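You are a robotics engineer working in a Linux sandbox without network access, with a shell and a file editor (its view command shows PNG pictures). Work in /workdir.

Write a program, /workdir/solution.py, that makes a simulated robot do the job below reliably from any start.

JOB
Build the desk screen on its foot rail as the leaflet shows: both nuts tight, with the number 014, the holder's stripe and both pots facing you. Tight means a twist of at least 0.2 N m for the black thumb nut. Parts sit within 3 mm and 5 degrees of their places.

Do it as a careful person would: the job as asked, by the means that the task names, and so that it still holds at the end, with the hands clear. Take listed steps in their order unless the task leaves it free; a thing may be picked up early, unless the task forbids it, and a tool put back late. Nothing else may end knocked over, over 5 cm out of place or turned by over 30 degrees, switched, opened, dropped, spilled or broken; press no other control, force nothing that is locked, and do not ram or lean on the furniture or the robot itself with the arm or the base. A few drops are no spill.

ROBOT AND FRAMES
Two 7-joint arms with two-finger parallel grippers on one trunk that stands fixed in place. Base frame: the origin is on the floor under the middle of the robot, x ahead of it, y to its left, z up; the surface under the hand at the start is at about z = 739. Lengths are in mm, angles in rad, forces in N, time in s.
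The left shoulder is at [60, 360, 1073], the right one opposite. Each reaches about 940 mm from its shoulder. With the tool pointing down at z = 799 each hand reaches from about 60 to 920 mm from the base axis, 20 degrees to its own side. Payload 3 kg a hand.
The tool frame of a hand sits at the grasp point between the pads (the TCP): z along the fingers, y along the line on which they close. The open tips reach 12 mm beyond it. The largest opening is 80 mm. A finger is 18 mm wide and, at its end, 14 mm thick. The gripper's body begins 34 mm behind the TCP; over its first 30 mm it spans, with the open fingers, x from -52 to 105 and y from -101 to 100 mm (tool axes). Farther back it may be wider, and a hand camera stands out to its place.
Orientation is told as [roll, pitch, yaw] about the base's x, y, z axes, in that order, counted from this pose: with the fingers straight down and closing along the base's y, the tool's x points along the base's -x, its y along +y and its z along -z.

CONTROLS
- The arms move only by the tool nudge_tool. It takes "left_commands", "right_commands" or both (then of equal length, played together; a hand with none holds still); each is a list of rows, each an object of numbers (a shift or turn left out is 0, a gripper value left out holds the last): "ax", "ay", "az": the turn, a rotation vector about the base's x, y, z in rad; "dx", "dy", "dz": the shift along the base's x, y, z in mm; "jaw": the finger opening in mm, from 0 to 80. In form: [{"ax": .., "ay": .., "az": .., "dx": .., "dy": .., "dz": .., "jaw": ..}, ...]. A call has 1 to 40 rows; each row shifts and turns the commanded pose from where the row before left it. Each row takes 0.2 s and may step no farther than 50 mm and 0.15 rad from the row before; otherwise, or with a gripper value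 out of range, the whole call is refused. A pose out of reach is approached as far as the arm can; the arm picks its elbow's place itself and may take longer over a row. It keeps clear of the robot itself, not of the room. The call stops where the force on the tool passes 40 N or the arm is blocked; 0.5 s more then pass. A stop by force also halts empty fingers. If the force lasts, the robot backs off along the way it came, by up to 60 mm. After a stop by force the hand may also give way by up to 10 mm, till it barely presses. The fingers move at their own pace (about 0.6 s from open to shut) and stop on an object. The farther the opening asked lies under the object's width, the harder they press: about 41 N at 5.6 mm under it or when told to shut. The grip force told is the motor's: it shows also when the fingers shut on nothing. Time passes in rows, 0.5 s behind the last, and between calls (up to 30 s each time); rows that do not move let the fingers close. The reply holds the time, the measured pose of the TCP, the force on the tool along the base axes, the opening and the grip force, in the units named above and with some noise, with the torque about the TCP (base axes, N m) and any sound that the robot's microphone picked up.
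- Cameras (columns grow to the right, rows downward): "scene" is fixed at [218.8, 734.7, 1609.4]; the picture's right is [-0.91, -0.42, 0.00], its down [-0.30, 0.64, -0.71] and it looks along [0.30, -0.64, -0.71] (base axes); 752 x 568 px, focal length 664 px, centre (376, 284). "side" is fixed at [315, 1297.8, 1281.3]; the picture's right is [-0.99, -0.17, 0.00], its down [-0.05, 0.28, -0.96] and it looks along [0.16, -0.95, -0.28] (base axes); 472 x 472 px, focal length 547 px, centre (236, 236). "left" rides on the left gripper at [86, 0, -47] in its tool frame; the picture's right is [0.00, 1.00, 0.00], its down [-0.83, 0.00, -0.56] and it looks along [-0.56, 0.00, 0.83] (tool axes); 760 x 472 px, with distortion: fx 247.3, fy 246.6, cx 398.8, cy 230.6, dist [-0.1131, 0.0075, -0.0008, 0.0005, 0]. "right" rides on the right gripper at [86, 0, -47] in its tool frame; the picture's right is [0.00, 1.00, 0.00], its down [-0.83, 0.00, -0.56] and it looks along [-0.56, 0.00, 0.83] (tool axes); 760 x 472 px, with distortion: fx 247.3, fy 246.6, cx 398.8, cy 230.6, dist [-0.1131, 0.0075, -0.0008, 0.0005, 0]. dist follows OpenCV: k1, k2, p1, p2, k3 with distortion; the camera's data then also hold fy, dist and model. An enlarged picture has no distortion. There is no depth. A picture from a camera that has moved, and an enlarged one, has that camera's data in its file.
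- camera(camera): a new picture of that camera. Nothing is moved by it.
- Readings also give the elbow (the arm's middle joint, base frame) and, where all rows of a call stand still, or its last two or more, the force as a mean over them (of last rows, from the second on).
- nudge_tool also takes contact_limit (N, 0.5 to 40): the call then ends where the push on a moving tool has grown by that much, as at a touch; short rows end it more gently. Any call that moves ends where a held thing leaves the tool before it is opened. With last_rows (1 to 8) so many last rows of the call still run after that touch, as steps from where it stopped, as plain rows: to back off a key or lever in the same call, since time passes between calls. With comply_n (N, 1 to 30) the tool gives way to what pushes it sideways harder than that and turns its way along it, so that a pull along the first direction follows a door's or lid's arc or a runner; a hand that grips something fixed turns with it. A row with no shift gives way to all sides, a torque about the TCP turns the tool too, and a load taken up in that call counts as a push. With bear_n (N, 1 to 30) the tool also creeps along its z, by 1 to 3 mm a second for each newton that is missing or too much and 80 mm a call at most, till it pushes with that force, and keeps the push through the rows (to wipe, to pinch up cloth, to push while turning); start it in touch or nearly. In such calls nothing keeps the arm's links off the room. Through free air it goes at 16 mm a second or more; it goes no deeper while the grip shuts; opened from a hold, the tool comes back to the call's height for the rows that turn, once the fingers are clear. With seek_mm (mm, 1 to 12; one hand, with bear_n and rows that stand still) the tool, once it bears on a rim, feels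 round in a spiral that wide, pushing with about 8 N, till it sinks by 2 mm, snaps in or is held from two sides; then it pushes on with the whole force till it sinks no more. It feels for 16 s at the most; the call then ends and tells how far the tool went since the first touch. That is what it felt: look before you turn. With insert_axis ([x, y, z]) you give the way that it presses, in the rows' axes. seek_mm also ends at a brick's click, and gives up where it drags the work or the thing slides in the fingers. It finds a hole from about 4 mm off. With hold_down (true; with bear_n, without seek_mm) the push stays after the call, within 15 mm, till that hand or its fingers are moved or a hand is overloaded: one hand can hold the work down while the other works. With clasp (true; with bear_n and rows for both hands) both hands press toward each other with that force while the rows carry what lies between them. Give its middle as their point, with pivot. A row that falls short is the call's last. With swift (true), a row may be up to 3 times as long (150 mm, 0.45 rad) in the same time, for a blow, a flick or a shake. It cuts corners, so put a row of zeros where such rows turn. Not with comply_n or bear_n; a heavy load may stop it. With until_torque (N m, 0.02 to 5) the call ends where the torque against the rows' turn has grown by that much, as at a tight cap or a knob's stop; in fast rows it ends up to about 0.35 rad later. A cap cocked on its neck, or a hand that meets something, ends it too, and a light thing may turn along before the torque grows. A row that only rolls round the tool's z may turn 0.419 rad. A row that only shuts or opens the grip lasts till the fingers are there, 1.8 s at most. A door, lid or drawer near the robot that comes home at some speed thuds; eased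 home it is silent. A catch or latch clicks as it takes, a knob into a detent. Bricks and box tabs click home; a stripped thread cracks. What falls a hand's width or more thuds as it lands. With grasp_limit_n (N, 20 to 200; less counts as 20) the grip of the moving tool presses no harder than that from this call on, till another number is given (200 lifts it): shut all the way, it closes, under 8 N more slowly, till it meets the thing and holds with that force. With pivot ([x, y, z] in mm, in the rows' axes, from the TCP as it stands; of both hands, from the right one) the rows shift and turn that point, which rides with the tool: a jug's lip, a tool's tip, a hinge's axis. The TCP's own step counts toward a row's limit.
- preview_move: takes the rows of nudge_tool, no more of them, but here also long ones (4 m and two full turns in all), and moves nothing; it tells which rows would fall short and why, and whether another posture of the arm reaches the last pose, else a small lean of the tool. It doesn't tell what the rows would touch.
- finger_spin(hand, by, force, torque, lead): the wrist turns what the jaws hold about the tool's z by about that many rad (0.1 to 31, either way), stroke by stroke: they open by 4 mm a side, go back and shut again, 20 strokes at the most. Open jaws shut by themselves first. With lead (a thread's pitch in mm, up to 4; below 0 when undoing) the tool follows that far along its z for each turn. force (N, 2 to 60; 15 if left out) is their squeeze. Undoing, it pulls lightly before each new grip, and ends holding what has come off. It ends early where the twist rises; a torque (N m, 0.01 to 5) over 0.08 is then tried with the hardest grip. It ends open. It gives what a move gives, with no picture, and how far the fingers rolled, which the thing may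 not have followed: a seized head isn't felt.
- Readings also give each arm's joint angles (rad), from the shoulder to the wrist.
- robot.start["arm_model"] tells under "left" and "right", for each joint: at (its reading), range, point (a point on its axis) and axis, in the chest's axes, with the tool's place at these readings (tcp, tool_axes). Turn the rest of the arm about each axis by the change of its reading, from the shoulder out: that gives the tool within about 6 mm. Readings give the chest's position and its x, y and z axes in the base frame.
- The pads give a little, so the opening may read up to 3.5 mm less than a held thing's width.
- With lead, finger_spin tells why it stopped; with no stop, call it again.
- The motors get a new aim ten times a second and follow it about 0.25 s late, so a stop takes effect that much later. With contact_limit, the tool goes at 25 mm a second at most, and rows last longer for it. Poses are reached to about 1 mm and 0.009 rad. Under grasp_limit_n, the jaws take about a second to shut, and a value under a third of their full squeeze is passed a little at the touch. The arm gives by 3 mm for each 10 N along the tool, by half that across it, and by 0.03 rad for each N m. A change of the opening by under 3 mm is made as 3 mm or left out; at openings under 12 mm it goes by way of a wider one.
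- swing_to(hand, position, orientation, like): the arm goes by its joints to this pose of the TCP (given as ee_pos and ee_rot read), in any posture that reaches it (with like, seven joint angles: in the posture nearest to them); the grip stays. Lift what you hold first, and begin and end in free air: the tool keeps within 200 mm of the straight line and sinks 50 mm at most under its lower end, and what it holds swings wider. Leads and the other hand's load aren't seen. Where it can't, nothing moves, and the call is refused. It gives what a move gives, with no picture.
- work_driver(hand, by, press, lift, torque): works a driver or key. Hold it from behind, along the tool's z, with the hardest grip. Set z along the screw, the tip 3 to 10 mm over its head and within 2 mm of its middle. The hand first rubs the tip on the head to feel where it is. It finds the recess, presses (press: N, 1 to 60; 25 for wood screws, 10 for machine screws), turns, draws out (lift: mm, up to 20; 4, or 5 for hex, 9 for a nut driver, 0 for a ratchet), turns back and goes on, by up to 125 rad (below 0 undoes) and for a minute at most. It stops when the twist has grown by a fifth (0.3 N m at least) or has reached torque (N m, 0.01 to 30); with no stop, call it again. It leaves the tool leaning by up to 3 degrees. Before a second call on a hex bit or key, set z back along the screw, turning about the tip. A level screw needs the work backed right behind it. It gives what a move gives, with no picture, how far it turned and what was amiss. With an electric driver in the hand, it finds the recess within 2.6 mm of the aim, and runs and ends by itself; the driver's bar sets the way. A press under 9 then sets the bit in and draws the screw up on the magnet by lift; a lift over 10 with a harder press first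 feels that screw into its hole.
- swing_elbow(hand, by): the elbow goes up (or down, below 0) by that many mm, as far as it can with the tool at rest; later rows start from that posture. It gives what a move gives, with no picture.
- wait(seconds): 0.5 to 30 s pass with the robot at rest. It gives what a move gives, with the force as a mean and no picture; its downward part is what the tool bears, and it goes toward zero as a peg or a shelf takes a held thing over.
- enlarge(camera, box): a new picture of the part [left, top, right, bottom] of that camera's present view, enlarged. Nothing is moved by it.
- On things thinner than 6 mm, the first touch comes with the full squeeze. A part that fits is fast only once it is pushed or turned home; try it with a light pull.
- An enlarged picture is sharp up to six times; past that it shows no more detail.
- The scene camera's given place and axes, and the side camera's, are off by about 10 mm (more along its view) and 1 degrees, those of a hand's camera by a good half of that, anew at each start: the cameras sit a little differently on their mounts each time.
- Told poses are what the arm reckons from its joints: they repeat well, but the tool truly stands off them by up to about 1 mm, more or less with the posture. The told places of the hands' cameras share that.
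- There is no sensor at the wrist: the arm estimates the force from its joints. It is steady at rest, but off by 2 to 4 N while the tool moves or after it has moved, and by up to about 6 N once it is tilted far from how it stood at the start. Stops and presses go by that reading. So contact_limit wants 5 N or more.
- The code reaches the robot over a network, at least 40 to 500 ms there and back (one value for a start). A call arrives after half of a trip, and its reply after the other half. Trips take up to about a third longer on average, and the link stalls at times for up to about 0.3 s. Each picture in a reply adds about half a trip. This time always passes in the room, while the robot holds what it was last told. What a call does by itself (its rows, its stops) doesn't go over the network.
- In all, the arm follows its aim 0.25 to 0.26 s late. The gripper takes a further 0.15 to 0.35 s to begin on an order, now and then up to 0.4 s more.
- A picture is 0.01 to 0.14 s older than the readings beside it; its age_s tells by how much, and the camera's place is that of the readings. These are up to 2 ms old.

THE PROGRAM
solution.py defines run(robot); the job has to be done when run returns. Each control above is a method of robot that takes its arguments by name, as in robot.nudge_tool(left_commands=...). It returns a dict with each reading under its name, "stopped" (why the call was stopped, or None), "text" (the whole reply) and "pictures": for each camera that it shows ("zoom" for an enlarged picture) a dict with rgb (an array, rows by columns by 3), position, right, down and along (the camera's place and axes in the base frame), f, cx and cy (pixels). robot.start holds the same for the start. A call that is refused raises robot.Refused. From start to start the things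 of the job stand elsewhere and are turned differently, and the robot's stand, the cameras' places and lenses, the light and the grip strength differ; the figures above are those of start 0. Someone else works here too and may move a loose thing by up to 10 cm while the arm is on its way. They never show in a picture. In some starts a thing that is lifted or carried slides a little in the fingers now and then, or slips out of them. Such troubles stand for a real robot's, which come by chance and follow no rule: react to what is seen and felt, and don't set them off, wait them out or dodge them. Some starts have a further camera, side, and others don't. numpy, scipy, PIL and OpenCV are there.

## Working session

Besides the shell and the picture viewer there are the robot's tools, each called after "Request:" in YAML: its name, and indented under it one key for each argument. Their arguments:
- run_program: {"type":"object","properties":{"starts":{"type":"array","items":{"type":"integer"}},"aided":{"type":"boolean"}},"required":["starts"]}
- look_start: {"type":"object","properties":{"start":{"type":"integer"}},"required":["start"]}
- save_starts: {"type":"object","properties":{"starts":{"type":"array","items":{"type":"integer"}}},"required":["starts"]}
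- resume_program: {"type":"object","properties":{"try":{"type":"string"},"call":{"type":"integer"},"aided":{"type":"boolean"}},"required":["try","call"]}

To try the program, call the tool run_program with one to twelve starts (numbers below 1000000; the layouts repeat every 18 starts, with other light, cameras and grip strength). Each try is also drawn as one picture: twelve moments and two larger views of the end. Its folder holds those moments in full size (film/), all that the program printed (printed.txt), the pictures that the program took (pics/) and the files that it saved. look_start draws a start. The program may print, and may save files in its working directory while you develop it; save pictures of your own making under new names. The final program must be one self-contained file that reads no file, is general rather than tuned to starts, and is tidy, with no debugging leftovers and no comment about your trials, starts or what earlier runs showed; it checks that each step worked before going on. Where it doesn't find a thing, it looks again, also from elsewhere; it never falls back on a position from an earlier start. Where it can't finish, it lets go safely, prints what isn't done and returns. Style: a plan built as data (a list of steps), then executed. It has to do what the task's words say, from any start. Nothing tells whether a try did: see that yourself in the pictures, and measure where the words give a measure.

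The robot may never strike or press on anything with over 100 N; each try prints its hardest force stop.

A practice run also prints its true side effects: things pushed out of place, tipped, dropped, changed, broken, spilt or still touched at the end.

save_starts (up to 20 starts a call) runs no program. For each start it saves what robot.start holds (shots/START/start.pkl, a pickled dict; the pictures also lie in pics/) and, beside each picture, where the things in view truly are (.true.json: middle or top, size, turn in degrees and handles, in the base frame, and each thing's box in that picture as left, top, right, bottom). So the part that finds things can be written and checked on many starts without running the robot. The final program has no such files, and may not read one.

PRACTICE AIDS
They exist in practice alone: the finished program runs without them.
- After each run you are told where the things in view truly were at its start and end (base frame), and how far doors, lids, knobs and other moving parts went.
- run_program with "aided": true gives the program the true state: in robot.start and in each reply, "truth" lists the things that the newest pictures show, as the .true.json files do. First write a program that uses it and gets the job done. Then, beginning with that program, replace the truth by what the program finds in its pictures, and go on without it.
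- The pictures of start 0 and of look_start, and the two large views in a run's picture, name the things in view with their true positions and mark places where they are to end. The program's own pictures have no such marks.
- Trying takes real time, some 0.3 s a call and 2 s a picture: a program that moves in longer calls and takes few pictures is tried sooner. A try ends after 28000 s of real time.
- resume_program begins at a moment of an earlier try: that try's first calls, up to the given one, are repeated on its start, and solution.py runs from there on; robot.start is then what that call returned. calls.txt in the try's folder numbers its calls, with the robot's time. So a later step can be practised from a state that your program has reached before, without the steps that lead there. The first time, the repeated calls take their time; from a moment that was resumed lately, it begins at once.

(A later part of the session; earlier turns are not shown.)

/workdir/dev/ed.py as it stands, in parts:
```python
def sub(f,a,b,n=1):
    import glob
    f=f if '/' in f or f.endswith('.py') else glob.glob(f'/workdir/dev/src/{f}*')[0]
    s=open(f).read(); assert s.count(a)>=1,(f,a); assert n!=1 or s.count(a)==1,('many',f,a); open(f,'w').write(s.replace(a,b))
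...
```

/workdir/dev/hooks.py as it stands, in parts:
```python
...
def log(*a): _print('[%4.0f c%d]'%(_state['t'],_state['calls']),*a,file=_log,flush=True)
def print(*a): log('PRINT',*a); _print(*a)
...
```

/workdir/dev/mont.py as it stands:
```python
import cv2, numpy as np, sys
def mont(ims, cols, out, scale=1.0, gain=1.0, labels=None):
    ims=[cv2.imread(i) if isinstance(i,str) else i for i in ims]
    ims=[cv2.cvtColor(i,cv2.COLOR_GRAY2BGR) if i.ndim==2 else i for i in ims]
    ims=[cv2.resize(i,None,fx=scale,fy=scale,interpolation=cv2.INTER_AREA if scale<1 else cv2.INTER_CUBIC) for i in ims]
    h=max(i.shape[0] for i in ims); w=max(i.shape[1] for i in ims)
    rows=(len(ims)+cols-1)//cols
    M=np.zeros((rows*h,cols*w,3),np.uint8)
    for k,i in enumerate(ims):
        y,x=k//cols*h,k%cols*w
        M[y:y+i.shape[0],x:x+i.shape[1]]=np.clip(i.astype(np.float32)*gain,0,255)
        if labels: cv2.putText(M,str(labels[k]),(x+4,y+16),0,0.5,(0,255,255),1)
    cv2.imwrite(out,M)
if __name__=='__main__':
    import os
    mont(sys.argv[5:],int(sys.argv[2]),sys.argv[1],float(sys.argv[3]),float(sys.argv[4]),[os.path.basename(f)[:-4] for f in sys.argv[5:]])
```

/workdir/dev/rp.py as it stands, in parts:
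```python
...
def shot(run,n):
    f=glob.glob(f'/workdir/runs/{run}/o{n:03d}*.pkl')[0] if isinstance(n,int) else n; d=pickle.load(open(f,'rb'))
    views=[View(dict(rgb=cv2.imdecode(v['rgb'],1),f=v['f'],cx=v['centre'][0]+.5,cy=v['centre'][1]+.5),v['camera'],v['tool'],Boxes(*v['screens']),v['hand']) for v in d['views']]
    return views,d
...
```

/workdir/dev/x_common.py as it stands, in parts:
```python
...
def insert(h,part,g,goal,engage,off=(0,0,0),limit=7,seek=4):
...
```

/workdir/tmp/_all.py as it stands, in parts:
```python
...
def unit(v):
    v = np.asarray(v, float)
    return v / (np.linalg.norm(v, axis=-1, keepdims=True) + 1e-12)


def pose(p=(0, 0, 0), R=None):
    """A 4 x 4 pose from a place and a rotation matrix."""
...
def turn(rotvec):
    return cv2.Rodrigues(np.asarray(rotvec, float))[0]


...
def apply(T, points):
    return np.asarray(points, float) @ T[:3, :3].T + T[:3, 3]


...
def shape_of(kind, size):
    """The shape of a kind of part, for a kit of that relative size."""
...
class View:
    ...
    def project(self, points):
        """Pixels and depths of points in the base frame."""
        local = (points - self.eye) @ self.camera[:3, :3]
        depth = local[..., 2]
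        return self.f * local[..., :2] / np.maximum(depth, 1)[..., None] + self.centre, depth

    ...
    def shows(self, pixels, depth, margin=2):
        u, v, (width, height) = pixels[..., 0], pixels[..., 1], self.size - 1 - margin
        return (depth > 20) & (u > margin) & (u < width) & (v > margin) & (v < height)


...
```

```bash
cd /workdir; for s in 24 27 30; do echo "== $s"; grep -v "bring\|swing dt\|search\|MOVE" runs/028_start$s/log.txt | grep -B7 -A2 "PRINT.*tile.*slipped" | sed 's/  */ /g; s/\[ /[/g; s/stop nudge_tool //; s/stopped in row//; s/(\(left\|right\) hand): the force on the tool changed by as much as was asked; the/touch/; s/; the commanded pose is now//' | cut -c1-190; done
```

```text
== 24
[1590 c788] slide_in True [-0.2 0.3 0.3 2.5 0.6 -5.5]
[1606 c798] swing right dt 2.4 err 0.13
[1607 c800] confirm holder merit 0.46 [0.2 -0.1 0.1 -43.4 0.7 -5.4] low 228.1 err(-1.2 -0.1 0.5|0 2) o058
[1630 c813] study tile 0 merit 0.53 ev 7 10 4 [0.3 0.2 0. 0. 0. -3. ] low 3.8 err(-0.4 -0.2 -0.2|-0 0) o059
[1630 c813] CARRY tile 0: tile 0 from [321. 87. 774.] right w6.0 tilt 0>0 at [0. 0. 41.] cost 3.7 SEAT
[1657 c827] picked w 5.7 F [-0.3 1.9 -2. ] o060
[1659 c828] right  5 (right hand): the held thing left the tool the F [-0.6 0.3 -0.2] M [-70. -130. 180.] w 0.0 heard: thud
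[1659 c828] PRINT tile 0: the tile 0 has slipped out of the fingers
[1692 c856] survey o061 size 0.947 table 745.4 [True, True] cup:50[677 -346] cay:40[732 -182] ti4:23[325 149] ti0!15 ti1:18[328 30] pod:45[566 -364] tid:58[327 87] hot:37[306 -87]
[1728 c878] survey o062 size 0.947 table 745.4 [True, True] cup:51[677 -346] cay:38[732 -182] ti4:24[325 149] ti0!14 ti1:22[329 31] pod:48[566 -364] tid:59[327 87] hot:37[305 -87]
[1763 c900] survey o063 size 0.947 table 745.4 [True, True] cup:46[677 -346] cay:38[732 -182] ti4:25[325 149] ti0:18[328 90] ti1:20[329 30] pod:47[566 -364] tid:63[327 87] hot:37[306 -87]
[1789 c909] study tile 0 merit 0.40 ev 6 8 6 [-0.5 -0.3 1.3 -40.9 15.3 26.9] low 4.0 err(-0.8 -0.4 0.3|1 2) o064
[1789 c909] CARRY tile 0: tile 0 from [328. 91. 774.] left w6.0 tilt 8>0 at [0. 0. 41.] cost 3.6 SEAT
[1804 c917] left  7 (left hand): the held thing left the tool the F [-0.2 0. -0.2] M [10. 10. -190.] w 0.0 
[1804 c917] picked w 0.0 F [-0.2 0. -0.2] o065
[1804 c917] PRINT tile 0: the tile 0 has slipped out of the fingers
[1839 c946] survey o066 size 0.947 table 745.4 [True, True] cup:47[677 -346] cay:41[732 -182] ti4!16 ti0:19[364 93] ti1!17 pod:47[566 -363] tid:50[332 87] hot:35[306 -87]
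[1874 c968] survey o067 size 0.947 table 745.4 [True, True] cup:45[677 -346] cay:36[732 -182] ti4:20[359 95] ti0:20[331 148] ti1!17 pod:44[566 -363] tid:58[332 87] hot:35[306 -87]
== 27
[2185 c1145] swing left dt 4.7 err 0.14
[2188 c1146] swing left dt 3.4 err 0.27
[2192 c1147] swing left dt 3.4 err 0.39
[2198 c1153] study tile 4 merit 0.71 [-0.3 0.9 0. 0. -0. -10.5] low 4.0 err(-0.8 -0.4 -1.4|-1 0) o079
[2198 c1153] CARRY tile 4: tile 4 from [344. 351. 776.] right w6.0 tilt 22>23 at [1. 0. 42.] cost 4.7 SEAT
[2224 c1167] picked w 5.9 F [0.5 -0.3 -0.3] o080
[2228 c1169] stop swing_to right stopped (right hand): the held thing left the tool the measured F [0.5 0.1 1.2] M [-100. 270. -60.] w 0.0 heard: thud, thud
[2228 c1169] PRINT tile 4: the tile 4 has slipped out of the fingers
[2268 c1198] survey o081 size 0.988 table 745.9 [True, True] cup:43[551 -175] cay:46[862 -284] ti4:40[857 -492] pod:48[738 -161] tid:46[368 290] hot:31[408 68]
[2291 c1207] study tile 4 merit 0.52 [-1.4 -0. 0.5 -0. -0. 0. ] low 0.0 err(-0.3 -0.2 -1.1|-0 0) o082
== 30
[1516 c661] hangs_back -0.3 o053
[1519 c662] slide_in True [0.5 0.5 0.6 8.1 -2.8 3.1]
[1536 c673] confirm tile 0 merit 0.52 ev 10 11 8 [0.5 0. 0.5 4.5 -2.1 12.7] low 237.6 ERR(-2.6 0.8 0.1|0 0) o054
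[1552 c681] study tile 1 merit 0.72 ev 7 15 [1. 0.5 0. 0. -0. -36.8] low 3.7 err(-0.4 0.1 -0.8|-1 0) o055
[1552 c681] CARRY tile 1: tile 1 from [425. 65. 776.] left w6.0 tilt 0>0 at [0. 0. 40.] cost 3.4 SEAT
[1569 c689] picked w 5.5 F [1.1 -0.2 -1.5] o056
[1573 c691] stop swing_to left stopped (left hand): the held thing left the tool the measured F [-0.3 0.1 1.5] M [-100. 30. 50.] w 0.0 heard: thud, thud
[1573 c691] PRINT tile 1: the tile 1 has slipped out of the fingers
[1616 c719] survey o057 size 0.928 table 748.3 [True, True] cup:42[612 -42] cay:37[422 -289] ti4:23[409 181] ti1:40[534 -96] pod:44[704 -333] tid:62[420 121] hot:36[419 -82]
[1644 c729] study tile 1 merit 0.56 ev 4 12 [0.7 0. 0.5 -0. 2.4 -0. ] low -0.0 err(-0.6 -0.1 0.3|-0 0) o058
```

```bash
cd /workdir; dev/lg 028_start22 "MOVE tile 1" 16 "" 200; grep survey runs/028_start22/log.txt | head -4 | grep -o "ti4.*tid[^ ]*" | sed 's/  */ /g'
```

```text
[1846 c847] study tile 1 merit 0.79 ev 8 13 [0.4 0. 0. -0. -0. -3129.6] low 4.0 ERR(0.8 -0.7 0.3|-180 0) o069
[1846 c847] CARRY tile 1: tile 1 from [343. 24. 776.] right w6.0 tilt 0>0 at [0. 0. 43.] cost 4.0 SEAT
[1874 c861] picked w 5.9 F [-0.6 1. -3.3] o070
[1897 c875] sight off 1.7 ERR(-0.6 -0.9 0.9|-180 0) shifts [-1.8 0.9 0.1] [-2.9 -2.2 -0.4] [-0.2 -0.1 0.9] o071
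[1914 c886] hangs_back -0.4 o072
[1916 c887] slide_in True [-0. -0.2 0.5 0.3 1.1 2.2]
[1933 c899] confirm tile 1 merit 0.76 ev 11 13 [-0.3 0.4 0.4 -6.3 3.6 -3139.9] low 255.3 err(-0.1 -0.4 0.7|0 0) o073
[1968 c919] study tile 4 merit 0.65 ev 14 14 [8.1 0.1 0.3 5.4 3.5 18.9] low 255.7 ERR(218.8 -212.4 252.0|-172 0) o074
[1968 c919] study tile 4 merit 0.75 ev 14 10 [-0.1 0.8 -0. -0. 0. -3127.4] low 4.0 ERR(0.1 -0.0 0.3|-179 0) o075
[1968 c919] PRINT tile 1: the tile 1 isn't where it was
[2007 c945] survey o076 size 0.998 table 746.3 [True, True] cup:43[313 -467] cay:36[782 -407] ti4:27[373 146] ti1!16 pod:42[591 -438] tid:50[358 83] hot:35[326 -150]
[2045 c967] survey o077 size 0.998 table 746.3 [True, True] cup:42[313 -467] cay:35[782 -407] ti4:33[373 146] ti1!0 pod:43[591 -438] tid:44[358 83] hot:35[324 -159]
[2081 c989] survey o078 size 0.998 table 746.3 [True, True] cup:37[313 -467] cay:35[782 -407] ti4:29[373 146] ti1!15 pod:44[591 -438] tid:47[358 83] hot:33[324 -159]
[2081 c989] PRINT tile 1: no tile 1 is in sight
[2119 c1011] survey o079 size 0.998 table 746.3 [True, True] cup:39[313 -467] cay:31[782 -407] ti4:34[373 146] ti1!0 pod:45[590 -438] tid:52[358 83] hot:34[326 -150]
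[2154 c1033] survey o080 size 0.998 table 746.3 [True, True] cup:35[313 -467] cay:33[782 -407] ti4:30[373 146] ti1!8 pod:46[590 -438] tid:48[358 83] hot:33[325 -150]
ti4:31[372 146] ti0:28[357 83] ti1:25[342 25] pod:43[ 591 -438] tid:50[357
ti4:38[372 146] ti0:31[357 83] ti1:28[343 25] pod:41[ 591 -438] tid:47[357
ti4:30[372 146] ti0:23[357 83] ti1:22[343 25] pod:38[ 591 -438] tid:50[357
ti4:27[373 146] ti1!16 pod:42[ 591 -438] tid:50[358
```

```bash
cd /workdir; python3 dev/mont.py tmp/m.jpg 2 0.6 1 runs/028_start22/o069*.jpg runs/028_start22/o075*.jpg runs/028_start22/o073*.jpg runs/028_start22/o074*.jpg $(ls runs/028_start24/o0[67]*studytile*.jpg | tail -4 | head -2)
```

```text
(no output)
```

View /workdir/tmp/m.jpg

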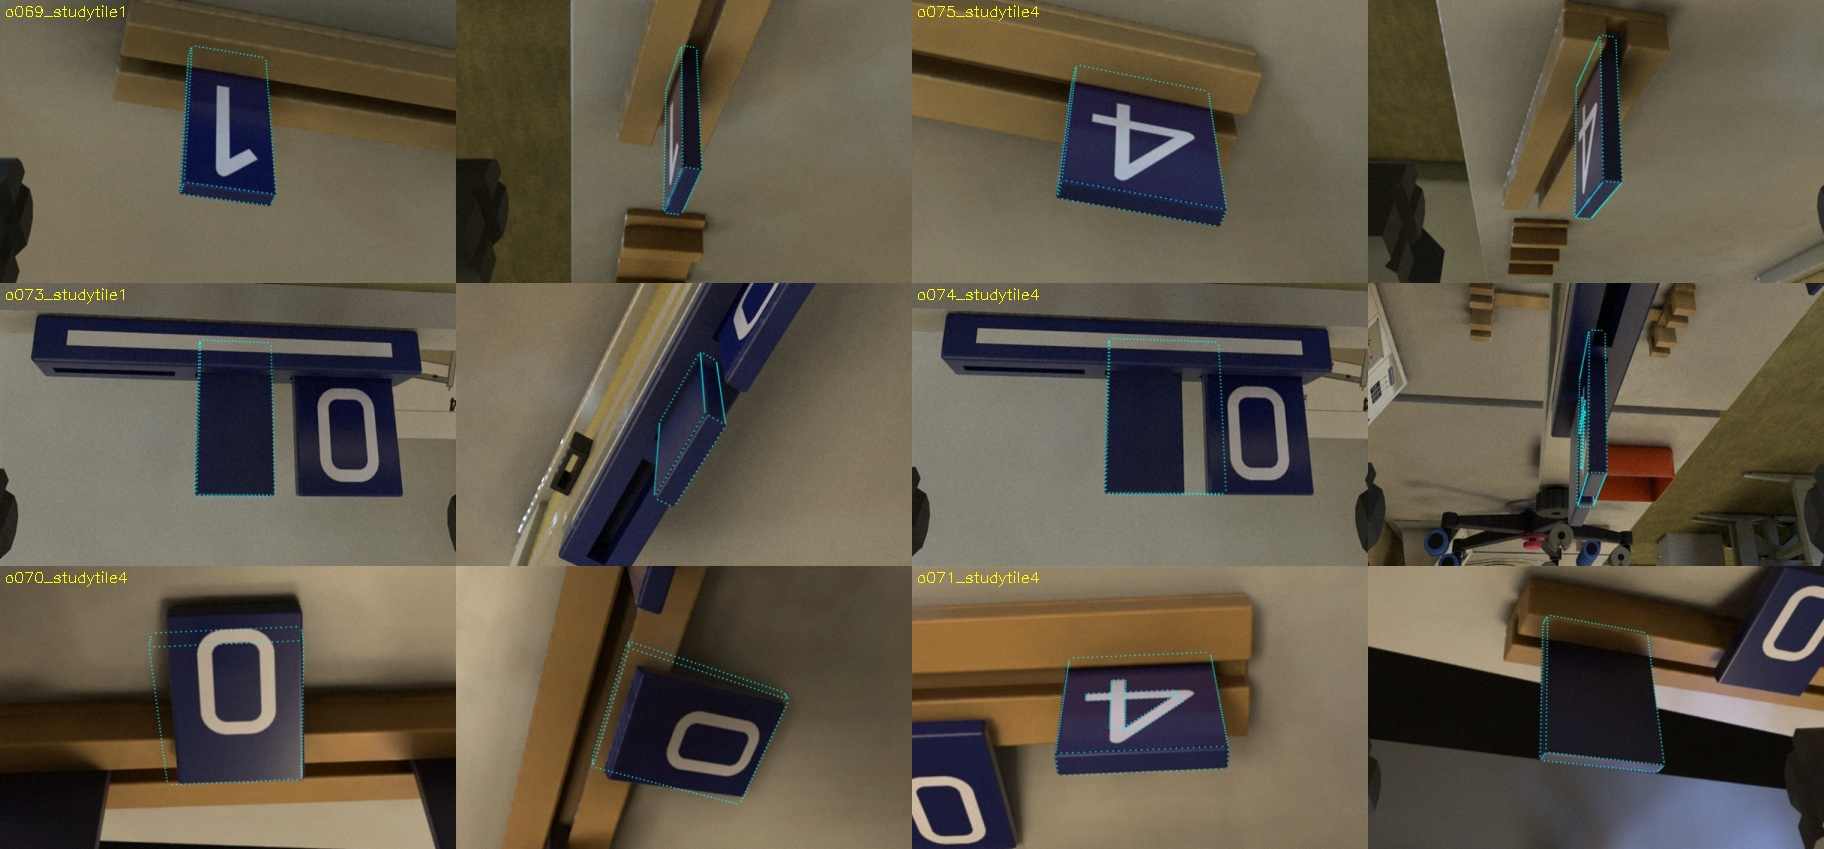

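```bash
cd /workdir/dev; sed -n 1,200p src/20_* | grep -n "faces" ; cat > /tmp/t.py <<'E'
import sys; sys.path.insert(0,'/workdir/dev')
from rp import *
import collections
rows=collections.defaultdict(list)
for f in sorted(glob.glob('/workdir/runs/02[78]_*/o*studytile*.pkl')+glob.glob('/workdir/runs/02[78]_*/o*studyholder*.pkl')):
    run=f.split('/')[-2]
    if len(rows[run])>=12: continue
    views,d=shot(run,f); w=d['after']; kind=f.split('study')[1][:-4].replace('tile','tile ')
    T=[p[1] for p in w['parts'] if p[0]==kind][0]
    if T is None or T[2,2]<.95: continue
    if T[0,1]<0 and kind!='holder': T=T@pose(R=turn(np.pi*Z))
    sh=shape_of(kind,w['size'])
    for v in views:
        if unit(v.eye-T[:3,3])@-T[:3,1]<.4: continue
        tones=np.log(v.smooth+4)-w['greys'][v.hand]; F=sh.faces[(sh.faces[:,4]<-.9)&((sh.faces[:,2]>16)|(kind=='holder'))]; px,z=v.project(apply(T,F[:,:3])); ok=v.shows(px,z); u,vv=px[ok].round().astype(int).T; t=tones[vv,u]; m=F[ok,6]==GREY
        if m.any(): rows[run].append(np.r_[np.median(t[m],0),np.median(t[~m],0)])
for run,r in rows.items():
    r=np.array(r)
    if len(r): print(run[-2:],'mark g %.1f..%.1f b-g %.2f b-r %.2f | face g %.1f..%.1f b-g min %.2f'%(r[:,1].min(),r[:,1].max(),(r[:,2]-r[:,1]).max(),(r[:,2]-r[:,0]).max(),r[:,4].min(),r[:,4].max(),(r[:,5]-r[:,4]).min()))
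E
python3 /tmp/t.py
```

```text
7:    """A solid of blocks and rods less some cuts, with samples of its edges and of its coloured faces.
9:    An edge sample is a row: point, direction, the normals of its two faces, the radius of its rounding.
38:        faces = [self._box_faces(box, colour, marks) for box, colour in zip(self.opaque.grown(0.5), colours)]
39:        faces += [[np.r_[np.mean(outline, 0), normal, colour, 4]] for outline, normal, colour in marks]
40:        self.faces = np.concatenate(faces)
80:    def _box_faces(self, box, colour, marks):
18 mark g 0.2..0.5 b-g 0.21 b-r 0.28 | face g -1.8..-0.6 b-g min 0.45
20 mark g -0.0..0.2 b-g 0.19 b-r 0.21 | face g -1.4..0.1 b-g min 0.18
21 mark g 0.3..0.5 b-g 0.18 b-r 0.24 | face g -1.1..-0.6 b-g min 0.45
26 mark g 0.1..0.4 b-g 0.18 b-r 0.25 | face g -1.6..-0.6 b-g min 0.41
22 mark g -1.2..0.5 b-g 0.78 b-r 0.97 | face g -1.4..-0.8 b-g min 0.61
24 mark g -0.1..0.6 b-g 0.28 b-r 0.34 | face g -1.2..-0.8 b-g min 0.45
25 mark g 0.1..0.3 b-g 0.28 b-r 0.35 | face g -1.2..-0.9 b-g min 0.49
27 mark g 0.1..0.4 b-g 0.16 b-r 0.20 | face g -1.7..-0.6 b-g min 0.41
28 mark g -0.1..0.1 b-g 0.15 b-r 0.19 | face g -1.7..-0.7 b-g min 0.45
29 mark g 0.0..0.3 b-g 0.16 b-r 0.24 | face g -1.8..-0.7 b-g min 0.34
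30 mark g -1.3..0.2 b-g 0.68 b-r 0.91 | face g -1.7..0.2 b-g min 0.12
31 mark g 0.3..0.5 b-g 0.17 b-r 0.19 | face g -1.2..-0.9 b-g min 0.56
33 mark g -1.0..0.4 b-g 0.61 b-r 0.90 | face g -2.1..-0.9 b-g min 0.39
34 mark g -0.1..0.4 b-g 0.25 b-r 0.36 | face g -2.0..0.2 b-g min 0.19
35 mark g -1.3..0.4 b-g 0.78 b-r 0.98 | face g -1.5..0.4 b-g min 0.19
```

```bash
cd /workdir/dev; sed -n 75,145p src/10_*; sed -n 95,129p src/20_*; sed -n 28,40p src/20_*
```

```text
        self.axes = np.reshape(axes, (-1, 3, 3)).astype(float)
        self.half = np.reshape(half, (-1, 3)).astype(float)

    @staticmethod
    def spanning(corners):
        """Upright boxes from pairs of opposite corners."""
        corners = np.reshape(corners, (-1, 2, 3))
        return Boxes(corners.mean(1), [np.eye(3)] * len(corners), np.ptp(corners, axis=1) / 2)

    @staticmethod
    def join(many):
        many = list(many) + [Boxes()]
        return Boxes(*(np.concatenate([getattr(b, key) for b in many]) for key in ("middle", "axes", "half")))

    def __len__(self):
        return len(self.middle)

    def __getitem__(self, which):
        return Boxes(self.middle[which], self.axes[which], self.half[which])

    def at(self, T):
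        """The boxes under a pose, or under each of many poses."""
        T = np.reshape(T, (-1, 4, 4))
        return Boxes(transformed(T, self.middle), T[:, None, :3, :3] @ self.axes, np.tile(self.half, (len(T), 1)))

    def grown(self, by):
        return Boxes(self.middle, self.axes, np.maximum(self.half + by, 0.01))

    def corners(self):
        signs = np.array(list(itertools.product((-1, 1), repeat=3)))
        return self.middle[:, None] + np.einsum("bij,bkj->bki", self.axes, signs * self.half[:, None])

    def contain(self, points):
        """For each point and box, whether the point is inside."""
        local = np.einsum("pbi,bij->pbj", points[:, None] - self.middle, self.axes)
        return (np.abs(local) <= self.half).all(-1)

    def crossing(self, eye, points):
        """Where the rays from the eye (0) to the points (1) enter and leave each box."""
        start, half = np.einsum("bi,bij->jb", eye - self.middle, self.axes)[:, None], self.half.T[:, None]
        way = (points - eye) @ self.axes.transpose(2, 1, 0) + 1e-9
        a, b = (-half - start) / way, (half - start) / way
        return np.minimum(a, b).max(0), np.maximum(a, b).min(0)

    def hide(self, eye, points):
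        """Which points are hidden from the eye."""
        if not len(self) or not len(points):
            return np.zeros(len(points), bool)
        enter, leave = self.crossing(eye, points)
        return ((enter < leave) & (enter < 1) & (leave > 0)).any(1)

    def gaps(self, other, far=60.0):
        """For each box the gap to the nearest of the other boxes, by separating axes (at most far)."""
        result = np.full(len(self), far)
        if not len(self) or not len(other):
            return result
        if len(self) > 3000:
            return np.concatenate([self[k:k + 3000].gaps(other, far) for k in range(0, len(self), 3000)])
        offset = self.middle[:, None] - other.middle
        outside = np.abs(offset.transpose(1, 0, 2) @ other.axes).transpose(1, 0, 2) - other.half
        rough = np.linalg.norm(np.maximum(outside, 0), axis=-1) - np.linalg.norm(self.half, axis=1)[:, None]
        i, j = np.nonzero(rough < far)
        A, B = self.axes[i].transpose(0, 2, 1), other.axes[j].transpose(0, 2, 1)
        mixed = np.cross(A[:, :, None], B[:, None]).reshape(-1, 9, 3)
        tests = unit(np.concatenate([A, B, mixed], 1))
        gap = np.abs(tests @ offset[i, j][:, :, None])[..., 0]
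        gap -= (np.abs(tests @ self.axes[i]) * self.half[i][:, None]).sum(-1)
        gap -= (np.abs(tests @ other.axes[j]) * other.half[j][:, None]).sum(-1)
        gap[np.linalg.norm(tests, axis=-1) < 0.5] = -1e9
        np.minimum.at(result, i, gap.max(1, initial=-1e9))
        return result
        enter, leave = self.opaque.crossing(eye, points)
        leave = np.minimum(leave, 1)
        blocked = (enter < leave) & (leave > 0)
        if len(self.cuts):
            opens, closes = self.cuts.grown(0.6).crossing(eye, points)
            blocked &= ~((opens[:, None] <= enter[..., None]) & (closes[:, None] >= leave[..., None])).any(-1)
        return blocked.any(1)

    def outline(self, eye, edges):
        """Where the edge samples show from the eye, how blurred they are, and which of them can be seen."""
        point, along, n1, n2, radius = edges[:, :3], edges[:, 3:6], edges[:, 6:9], edges[:, 9:12], edges[:, 12:]
        round_rod, radius = radius[:, 0] < 0, np.abs(radius)
        axis = point - radius * (n1 + n2)
        sight = unit(eye - axis)
        f1, f2 = (sight * n1).sum(1), (sight * n2).sum(1)
        rim = (f1 > 0) != (f2 > 0)
        out = unit(np.cross(along, sight))
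        out *= np.sign((out * (n1 + n2)).sum(1))[:, None]
        shown = axis + radius * np.where(rim[:, None], out, unit(n1 + n2))
        seen = (rim | ((f1 > 0) & (f2 > 0) & ~round_rod)) & (np.abs((sight * along).sum(1)) < 0.97)
        seen &= rim | (radius[:, 0] < 2)
        seen[seen] = ~self.hides(eye, shown[seen])
        return shown, np.where(rim, 0.0, 0.6 * radius[:, 0]), seen


class Wire:
    """Bare lines that are always in sight."""

    def __init__(self, lines):
        self.edges = np.concatenate([Shape.line(a, b, X, X, trim=0.5) for a, b in lines])
        self.middle = np.zeros(3)

    @staticmethod
    def outline(eye, edges):
        return edges[:, :3], np.zeros(len(edges)), np.ones(len(edges), bool)
        self.opaque = self.boxes.grown(-0.5)
        self.opaque.half[self.round, :2] *= 0.72
        self.hull = Boxes.spanning([self.boxes.corners().min((0, 1)), self.boxes.corners().max((0, 1))])
        self.middle = self.boxes.middle[0]
        edges = [self._box_edges(box, b[2]) for box, b in zip(self.boxes, blocks)]
        edges += [self._box_edges(box, 0.0) for box in self.cuts]
        edges += [self._rod_edges(*rod[:5]) for rod in rods]
        edges += [self.line(a, b, n, n) for outline, n, _ in marks for a, b in zip(outline, np.roll(outline, 1, 0))]
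        self.edges = np.concatenate(edges)
        colours = [b[3] for b in blocks] + [rod[5] for rod in rods]
        faces = [self._box_faces(box, colour, marks) for box, colour in zip(self.opaque.grown(0.5), colours)]
        faces += [[np.r_[np.mean(outline, 0), normal, colour, 4]] for outline, normal, colour in marks]
        self.faces = np.concatenate(faces)
```

```bash
cd /workdir/dev; ls -la . src; wc -l src/*; cat build.sh; cat src/00_head* src/10_geometry* src/20_shape*
```

```text
.:
total 168
drwxr-xr-x 3 agent agent  4096 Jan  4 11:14 .
drwxr-xr-x 8 agent agent  4096 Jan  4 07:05 ..
-rwxr-xr-x 1 agent agent   298 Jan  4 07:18 all.sh
-rw-r--r-- 1 agent agent  2439 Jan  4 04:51 base0.py
-rwxr-xr-x 1 agent agent   354 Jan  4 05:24 build.sh
-rw-r--r-- 1 agent agent   259 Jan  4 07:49 cache.py
-rw-r--r-- 1 agent agent  1814 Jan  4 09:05 cal.py
-rw-r--r-- 1 agent agent   786 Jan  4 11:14 dbgway.py
-rw-r--r-- 1 agent agent  1616 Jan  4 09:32 det.py
-rw-r--r-- 1 agent agent   592 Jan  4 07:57 ed.py
-rw-r--r-- 1 agent agent  5291 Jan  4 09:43 fake.py
-rw-r--r-- 1 agent agent 10404 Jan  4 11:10 hooks.py
-rwxr-xr-x 1 agent agent   353 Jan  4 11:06 lg
-rw-r--r-- 1 agent agent  1270 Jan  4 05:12 lib.py
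-rw-r--r-- 1 agent agent  1787 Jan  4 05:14 m1.py
-rw-r--r-- 1 agent agent  4457 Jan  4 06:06 m2.py
-rw-r--r-- 1 agent agent   289 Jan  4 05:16 m2a.py
-rw-r--r-- 1 agent agent  1065 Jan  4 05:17 m2b.py
-rw-r--r-- 1 agent agent  2422 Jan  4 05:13 meas.py
-rw-r--r-- 1 agent agent   921 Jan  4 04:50 mont.py
-rw-r--r-- 1 agent agent  1915 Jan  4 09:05 rp.py
drwxr-xr-x 2 agent agent  4096 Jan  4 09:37 src
-rw-r--r-- 1 agent agent  3671 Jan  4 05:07 survey_collect.py
-rw-r--r-- 1 agent agent   947 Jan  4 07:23 sv.py
-rw-r--r-- 1 agent agent   455 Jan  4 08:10 t.py
-rw-r--r-- 1 agent agent   971 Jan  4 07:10 t2.py
-rw-r--r-- 1 agent agent  1188 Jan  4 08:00 top.py
-rw-r--r-- 1 agent agent  1183 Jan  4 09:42 why.py
-rw-r--r-- 1 agent agent   932 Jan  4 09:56 why2.py
-rw-r--r-- 1 agent agent  2553 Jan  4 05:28 x1.py
-rw-r--r-- 1 agent agent  2512 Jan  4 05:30 x2.py
-rw-r--r-- 1 agent agent  1689 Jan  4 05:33 x3.py
-rw-r--r-- 1 agent agent  1248 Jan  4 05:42 x4.py
-rw-r--r-- 1 agent agent  3141 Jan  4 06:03 x5.py
-rw-r--r-- 1 agent agent   828 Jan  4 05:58 x6.py
-rw-r--r-- 1 agent agent  5653 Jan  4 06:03 x_common.py
-rw-r--r-- 1 agent agent  1090 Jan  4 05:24 x_survey.py

src:
total 156
drwxr-xr-x 2 agent agent  4096 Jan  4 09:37 .
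drwxr-xr-x 3 agent agent  4096 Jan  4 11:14 ..
-rw-r--r-- 1 agent agent   307 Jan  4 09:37 00_head.py
-rw-r--r-- 1 agent agent  5463 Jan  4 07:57 10_geometry.py
-rw-r--r-- 1 agent agent  7302 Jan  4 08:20 20_shape.py
-rw-r--r-- 1 agent agent  7347 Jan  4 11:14 25_parts.py
-rw-r--r-- 1 agent agent  1978 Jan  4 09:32 26_steps.py
-rw-r--r-- 1 agent agent  5264 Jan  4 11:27 27_grips.py
-rw-r--r-- 1 agent agent 10268 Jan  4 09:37 30_fit.py
-rw-r--r-- 1 agent agent 13316 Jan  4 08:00 35_survey.py
-rw-r--r-- 1 agent agent 10586 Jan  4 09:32 37_find.py
-rw-r--r-- 1 agent agent 12719 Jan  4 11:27 40_arm.py
-rw-r--r-- 1 agent agent  3348 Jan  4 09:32 50_world.py
-rw-r--r-- 1 agent agent  2626 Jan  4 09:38 55_subject.py
-rw-r--r-- 1 agent agent 15833 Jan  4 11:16 60_plan.py
-rw-r--r-- 1 agent agent 20530 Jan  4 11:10 70_skills.py
-rw-r--r-- 1 agent agent   371 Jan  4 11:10 80_run.py
    10 src/00_head.py
   145 src/10_geometry.py
   129 src/20_shape.py
   132 src/25_parts.py
    34 src/26_steps.py
    88 src/27_grips.py
   191 src/30_fit.py
   221 src/35_survey.py
   164 src/37_find.py
   241 src/40_arm.py
    71 src/50_world.py
    40 src/55_subject.py
   246 src/60_plan.py
   427 src/70_skills.py
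     9 src/80_run.py
  2148 total
#!/bin/bash
# build.sh [extra files appended]
cd /workdir/dev; python3 - "$@" <<'P'
import glob,sys
parts=[open(f).read().strip('\n') for f in sorted(glob.glob('src/*.py'))+sys.argv[1:]]
open('/workdir/solution.py','w').write('\n\n\n'.join(parts)+'\n')
P
python3 -c "import ast;ast.parse(open('/workdir/solution.py').read())"; wc -l /workdir/solution.py
"""Builds the desk screen on its foot rail as the leaflet shows."""
import itertools
from contextlib import contextmanager, suppress
from dataclasses import dataclass
from functools import cached_property

import cv2
import numpy as np
from scipy import ndimage
from scipy.spatial.transform import Rotation
# ---------------------------------------------------------------- poses and boxes

X, Y, Z = np.eye(3)


def unit(v):
    v = np.asarray(v, float)
    return v / (np.linalg.norm(v, axis=-1, keepdims=True) + 1e-12)


def pose(p=(0, 0, 0), R=None):
    """A 4 x 4 pose from a place and a rotation matrix."""
    T = np.eye(4)
    T[:3, 3] = p
    if R is not None:
        T[:3, :3] = R
    return T


def turn(rotvec):
    return cv2.Rodrigues(np.asarray(rotvec, float))[0]


def rotvec(R):
    return Rotation.from_matrix(R).as_rotvec()


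def inverse(T):
    return pose(-T[:3, :3].T @ T[:3, 3], T[:3, :3].T)


def apply(T, points):
    return np.asarray(points, float) @ T[:3, :3].T + T[:3, 3]


def transformed(poses, rows, points=True):
    """Each of the points (or directions) under each of the poses."""
    result = rows @ poses[:, :3, :3].transpose(0, 2, 1)
    return result + poses[:, None, :3, 3] if points else result


def shifted(T, step):
    """The pose moved by a step in base axes."""
    return pose(step) @ T


def twisted(T, about, by):
    """The pose turned by a rotation vector (base axes) round a point."""
    return pose(about, turn(by)) @ pose(-np.asarray(about, float)) @ T


def frame(z, y):
    """The rotation with that z axis and its y axis as near as can be to y."""
    z = unit(z)
    x = unit(np.cross(y, z))
    return np.column_stack([x, np.cross(z, x), z])


def between(A, B, share):
    w = rotvec(B[:3, :3] @ A[:3, :3].T)
    return pose(A[:3, 3] + share * (B[:3, 3] - A[:3, 3]), turn(share * w) @ A[:3, :3])


def apart(A, B):
    """Distance and angle between two poses."""
    cosine = (np.trace(A[:3, :3].T @ B[:3, :3]) - 1) / 2
    return np.linalg.norm(A[:3, 3] - B[:3, 3]), np.arccos(np.clip(cosine, -1, 1))


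class Boxes:
    """Oriented boxes: middles (n, 3), axes as columns (n, 3, 3) and half sizes (n, 3)."""

    def __init__(self, middle=(), axes=(), half=()):
        self.middle = np.reshape(middle, (-1, 3)).astype(float)
        self.axes = np.reshape(axes, (-1, 3, 3)).astype(float)
        self.half = np.reshape(half, (-1, 3)).astype(float)

    @staticmethod
    def spanning(corners):
        """Upright boxes from pairs of opposite corners."""
        corners = np.reshape(corners, (-1, 2, 3))
        return Boxes(corners.mean(1), [np.eye(3)] * len(corners), np.ptp(corners, axis=1) / 2)

    @staticmethod
    def join(many):
        many = list(many) + [Boxes()]
        return Boxes(*(np.concatenate([getattr(b, key) for b in many]) for key in ("middle", "axes", "half")))

    def __len__(self):
        return len(self.middle)

    def __getitem__(self, which):
        return Boxes(self.middle[which], self.axes[which], self.half[which])

    def at(self, T):
        """The boxes under a pose, or under each of many poses."""
        T = np.reshape(T, (-1, 4, 4))
        return Boxes(transformed(T, self.middle), T[:, None, :3, :3] @ self.axes, np.tile(self.half, (len(T), 1)))

    def grown(self, by):
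        return Boxes(self.middle, self.axes, np.maximum(self.half + by, 0.01))

    def corners(self):
        signs = np.array(list(itertools.product((-1, 1), repeat=3)))
        return self.middle[:, None] + np.einsum("bij,bkj->bki", self.axes, signs * self.half[:, None])

    def contain(self, points):
        """For each point and box, whether the point is inside."""
        local = np.einsum("pbi,bij->pbj", points[:, None] - self.middle, self.axes)
        return (np.abs(local) <= self.half).all(-1)

    def crossing(self, eye, points):
        """Where the rays from the eye (0) to the points (1) enter and leave each box."""
        start, half = np.einsum("bi,bij->jb", eye - self.middle, self.axes)[:, None], self.half.T[:, None]
        way = (points - eye) @ self.axes.transpose(2, 1, 0) + 1e-9
        a, b = (-half - start) / way, (half - start) / way
        return np.minimum(a, b).max(0), np.maximum(a, b).min(0)

    def hide(self, eye, points):
        """Which points are hidden from the eye."""
        if not len(self) or not len(points):
            return np.zeros(len(points), bool)
        enter, leave = self.crossing(eye, points)
        return ((enter < leave) & (enter < 1) & (leave > 0)).any(1)

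    def gaps(self, other, far=60.0):
        """For each box the gap to the nearest of the other boxes, by separating axes (at most far)."""
        result = np.full(len(self), far)
        if not len(self) or not len(other):
            return result
        if len(self) > 3000:
            return np.concatenate([self[k:k + 3000].gaps(other, far) for k in range(0, len(self), 3000)])
        offset = self.middle[:, None] - other.middle
        outside = np.abs(offset.transpose(1, 0, 2) @ other.axes).transpose(1, 0, 2) - other.half
        rough = np.linalg.norm(np.maximum(outside, 0), axis=-1) - np.linalg.norm(self.half, axis=1)[:, None]
        i, j = np.nonzero(rough < far)
        A, B = self.axes[i].transpose(0, 2, 1), other.axes[j].transpose(0, 2, 1)
        mixed = np.cross(A[:, :, None], B[:, None]).reshape(-1, 9, 3)
        tests = unit(np.concatenate([A, B, mixed], 1))
        gap = np.abs(tests @ offset[i, j][:, :, None])[..., 0]
        gap -= (np.abs(tests @ self.axes[i]) * self.half[i][:, None]).sum(-1)
        gap -= (np.abs(tests @ other.axes[j]) * other.half[j][:, None]).sum(-1)
        gap[np.linalg.norm(tests, axis=-1) < 0.5] = -1e9
        np.minimum.at(result, i, gap.max(1, initial=-1e9))
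        return result
# ---------------------------------------------------------------- shapes

COLOURS = GREY, WOOD, BLACK, BLUE, GREEN, ORANGE = range(6)  # white counts as grey


class Shape:
    """A solid of blocks and rods less some cuts, with samples of its edges and of its coloured faces.

    An edge sample is a row: point, direction, the normals of its two faces, the radius of its rounding.
    A face sample is a row: point, normal, colour, the weight it has in a match.
    """

    STEP = 1.25

    def __init__(self, size, blocks=(), cuts=(), rods=(), marks=(), perch=0.0):
        """blocks: (corner, corner, rounding, colour); cuts: (corner, corner); rods along z: (x, y, z0, z1,
        radius, colour); marks on a face: (outline, normal, colour); perch: how far over the table its stand
        holds it. All lengths are multiplied by size."""
        self.levels = sorted({0.0, size * perch})
        blocks = [(*size * np.array(b[:2], float), *b[2:]) for b in blocks]
        cuts = size * np.array(cuts, float)
        rods = [(*size * np.array(rod[:5], float), rod[5]) for rod in rods]
        marks = [(size * outline, normal, colour) for outline, normal, colour in marks]
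        spans = [b[:2] for b in blocks] + [((x - r, y - r, z0), (x + r, y + r, z1)) for x, y, z0, z1, r, _ in rods]
        self.boxes = Boxes.spanning(spans)
        self.cuts = Boxes.spanning(cuts)
        self.round = np.arange(len(spans)) >= len(blocks)
        self.opaque = self.boxes.grown(-0.5)
        self.opaque.half[self.round, :2] *= 0.72
        self.hull = Boxes.spanning([self.boxes.corners().min((0, 1)), self.boxes.corners().max((0, 1))])
        self.middle = self.boxes.middle[0]
        edges = [self._box_edges(box, b[2]) for box, b in zip(self.boxes, blocks)]
        edges += [self._box_edges(box, 0.0) for box in self.cuts]
        edges += [self._rod_edges(*rod[:5]) for rod in rods]
        edges += [self.line(a, b, n, n) for outline, n, _ in marks for a, b in zip(outline, np.roll(outline, 1, 0))]
        self.edges = np.concatenate(edges)
        colours = [b[3] for b in blocks] + [rod[5] for rod in rods]
        faces = [self._box_faces(box, colour, marks) for box, colour in zip(self.opaque.grown(0.5), colours)]
        faces += [[np.r_[np.mean(outline, 0), normal, colour, 4]] for outline, normal, colour in marks]
        self.faces = np.concatenate(faces)

    @classmethod
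    def line(cls, a, b, n1, n2, radius=0.0, trim=0.0):
        a, b = np.asarray(a, float), np.asarray(b, float)
        length = np.linalg.norm(b - a)
        count = max(1, round((length - 2 * trim) / cls.STEP))
        share = (trim + (np.arange(count) + 0.5) / count * (length - 2 * trim)) / length
        return np.c_[a + share[:, None] * (b - a), np.tile(np.r_[unit(b - a), n1, n2, radius], (count, 1))]

    def filled(self, points):
        beside = self.round & (np.linalg.norm((points[:, None] - self.boxes.middle)[..., :2], axis=-1) > self.boxes.half[:, 0])
        return (self.boxes.contain(points) & ~beside).any(1) & ~self.cuts.contain(points).any(1)

    def _box_edges(self, box, rounding):
        """The stretches of a box's edges that are edges of the whole solid."""
        middle, half, rows = box.middle[0], box.half[0], []
        radii = np.broadcast_to(rounding, 3)
        for k, a, b in itertools.product(range(3), (-1, 1), (-1, 1)):
            along, u, v = np.roll(np.eye(3), -k, 0)
            at = middle + (a * u + b * v) * half
            samples = self.line(at - along * half, at + along * half, a * u, b * v, radii[k], radii.max())
            ways = np.array([u + v, u - v, -u + v, -u - v])
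            full = np.array([self.filled(samples[:, :3] + 0.2 * way) for way in ways]).T
            convex, concave = full.sum(1) == 1, full.sum(1) == 3
            out = np.where(convex[:, None], -ways[full.argmax(1)], ways[full.argmin(1)])
            samples[:, 6:9], samples[:, 9:12] = out * u, out * v
            samples[concave, 12] = 0
            rows.append(samples[convex | concave])
        return np.concatenate(rows)

    def _rod_edges(self, x, y, z0, z1, radius):
        rows = [self.line((x + a * radius, y + b * radius, z0), (x + a * radius, y + b * radius, z1),
                          a * X, b * Y, -radius, 1.0) for a in (-1, 1) for b in (-1, 1)]
        angles = np.linspace(0, 2 * np.pi, max(16, round(2 * np.pi * radius / self.STEP)), endpoint=False)
        for z, end in ((z0, -Z), (z1, Z)):
            for out in np.c_[np.cos(angles), np.sin(angles), 0 * angles]:
                rows.append([np.r_[(x, y, z) + radius * out, np.cross(Z, out), out, end, 0.0]])
        return np.concatenate(rows)

    def _box_faces(self, box, colour, marks):
        middle, half, rows = box.middle[0], box.half[0], []
        counts = np.clip(np.round(half / 7), 1, 14).astype(int)
        for k, side in itertools.product(range(3), (-1, 1)):
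            grid = [[side] if i == k else ((np.arange(n) + 0.5) / n * 2 - 1) for i, n in enumerate(counts)]
            points = middle + np.array(list(itertools.product(*grid))) * half
            normal = side * np.eye(3)[k]
            bare = ~self.cuts.grown(1.5).contain(points).any(1) & ~self.filled(points + 2 * half.min() * normal)
            for outline, _, _ in marks:
                bare &= ~Boxes.spanning([np.min(outline, 0), np.max(outline, 0)]).grown(1.5).contain(points)[:, 0]
            rows += [np.r_[p, normal, colour, 1 if colour != BLACK else 2] for p in points[bare]]
        return np.reshape(rows, (-1, 8))

    def hides(self, eye, points):
        """Which points (in the shape's frame) it hides from the eye; its cuts let the sight through."""
        enter, leave = self.opaque.crossing(eye, points)
        leave = np.minimum(leave, 1)
        blocked = (enter < leave) & (leave > 0)
        if len(self.cuts):
            opens, closes = self.cuts.grown(0.6).crossing(eye, points)
            blocked &= ~((opens[:, None] <= enter[..., None]) & (closes[:, None] >= leave[..., None])).any(-1)
        return blocked.any(1)

    def outline(self, eye, edges):
        """Where the edge samples show from the eye, how blurred they are, and which of them can be seen."""
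        point, along, n1, n2, radius = edges[:, :3], edges[:, 3:6], edges[:, 6:9], edges[:, 9:12], edges[:, 12:]
        round_rod, radius = radius[:, 0] < 0, np.abs(radius)
        axis = point - radius * (n1 + n2)
        sight = unit(eye - axis)
        f1, f2 = (sight * n1).sum(1), (sight * n2).sum(1)
        rim = (f1 > 0) != (f2 > 0)
        out = unit(np.cross(along, sight))
        out *= np.sign((out * (n1 + n2)).sum(1))[:, None]
        shown = axis + radius * np.where(rim[:, None], out, unit(n1 + n2))
        seen = (rim | ((f1 > 0) & (f2 > 0) & ~round_rod)) & (np.abs((sight * along).sum(1)) < 0.97)
        seen &= rim | (radius[:, 0] < 2)
        seen[seen] = ~self.hides(eye, shown[seen])
        return shown, np.where(rim, 0.0, 0.6 * radius[:, 0]), seen


class Wire:
    """Bare lines that are always in sight."""

    def __init__(self, lines):
        self.edges = np.concatenate([Shape.line(a, b, X, X, trim=0.5) for a, b in lines])
        self.middle = np.zeros(3)

    @staticmethod
    def outline(eye, edges):
        return edges[:, :3], np.zeros(len(edges)), np.ones(len(edges), bool)
```

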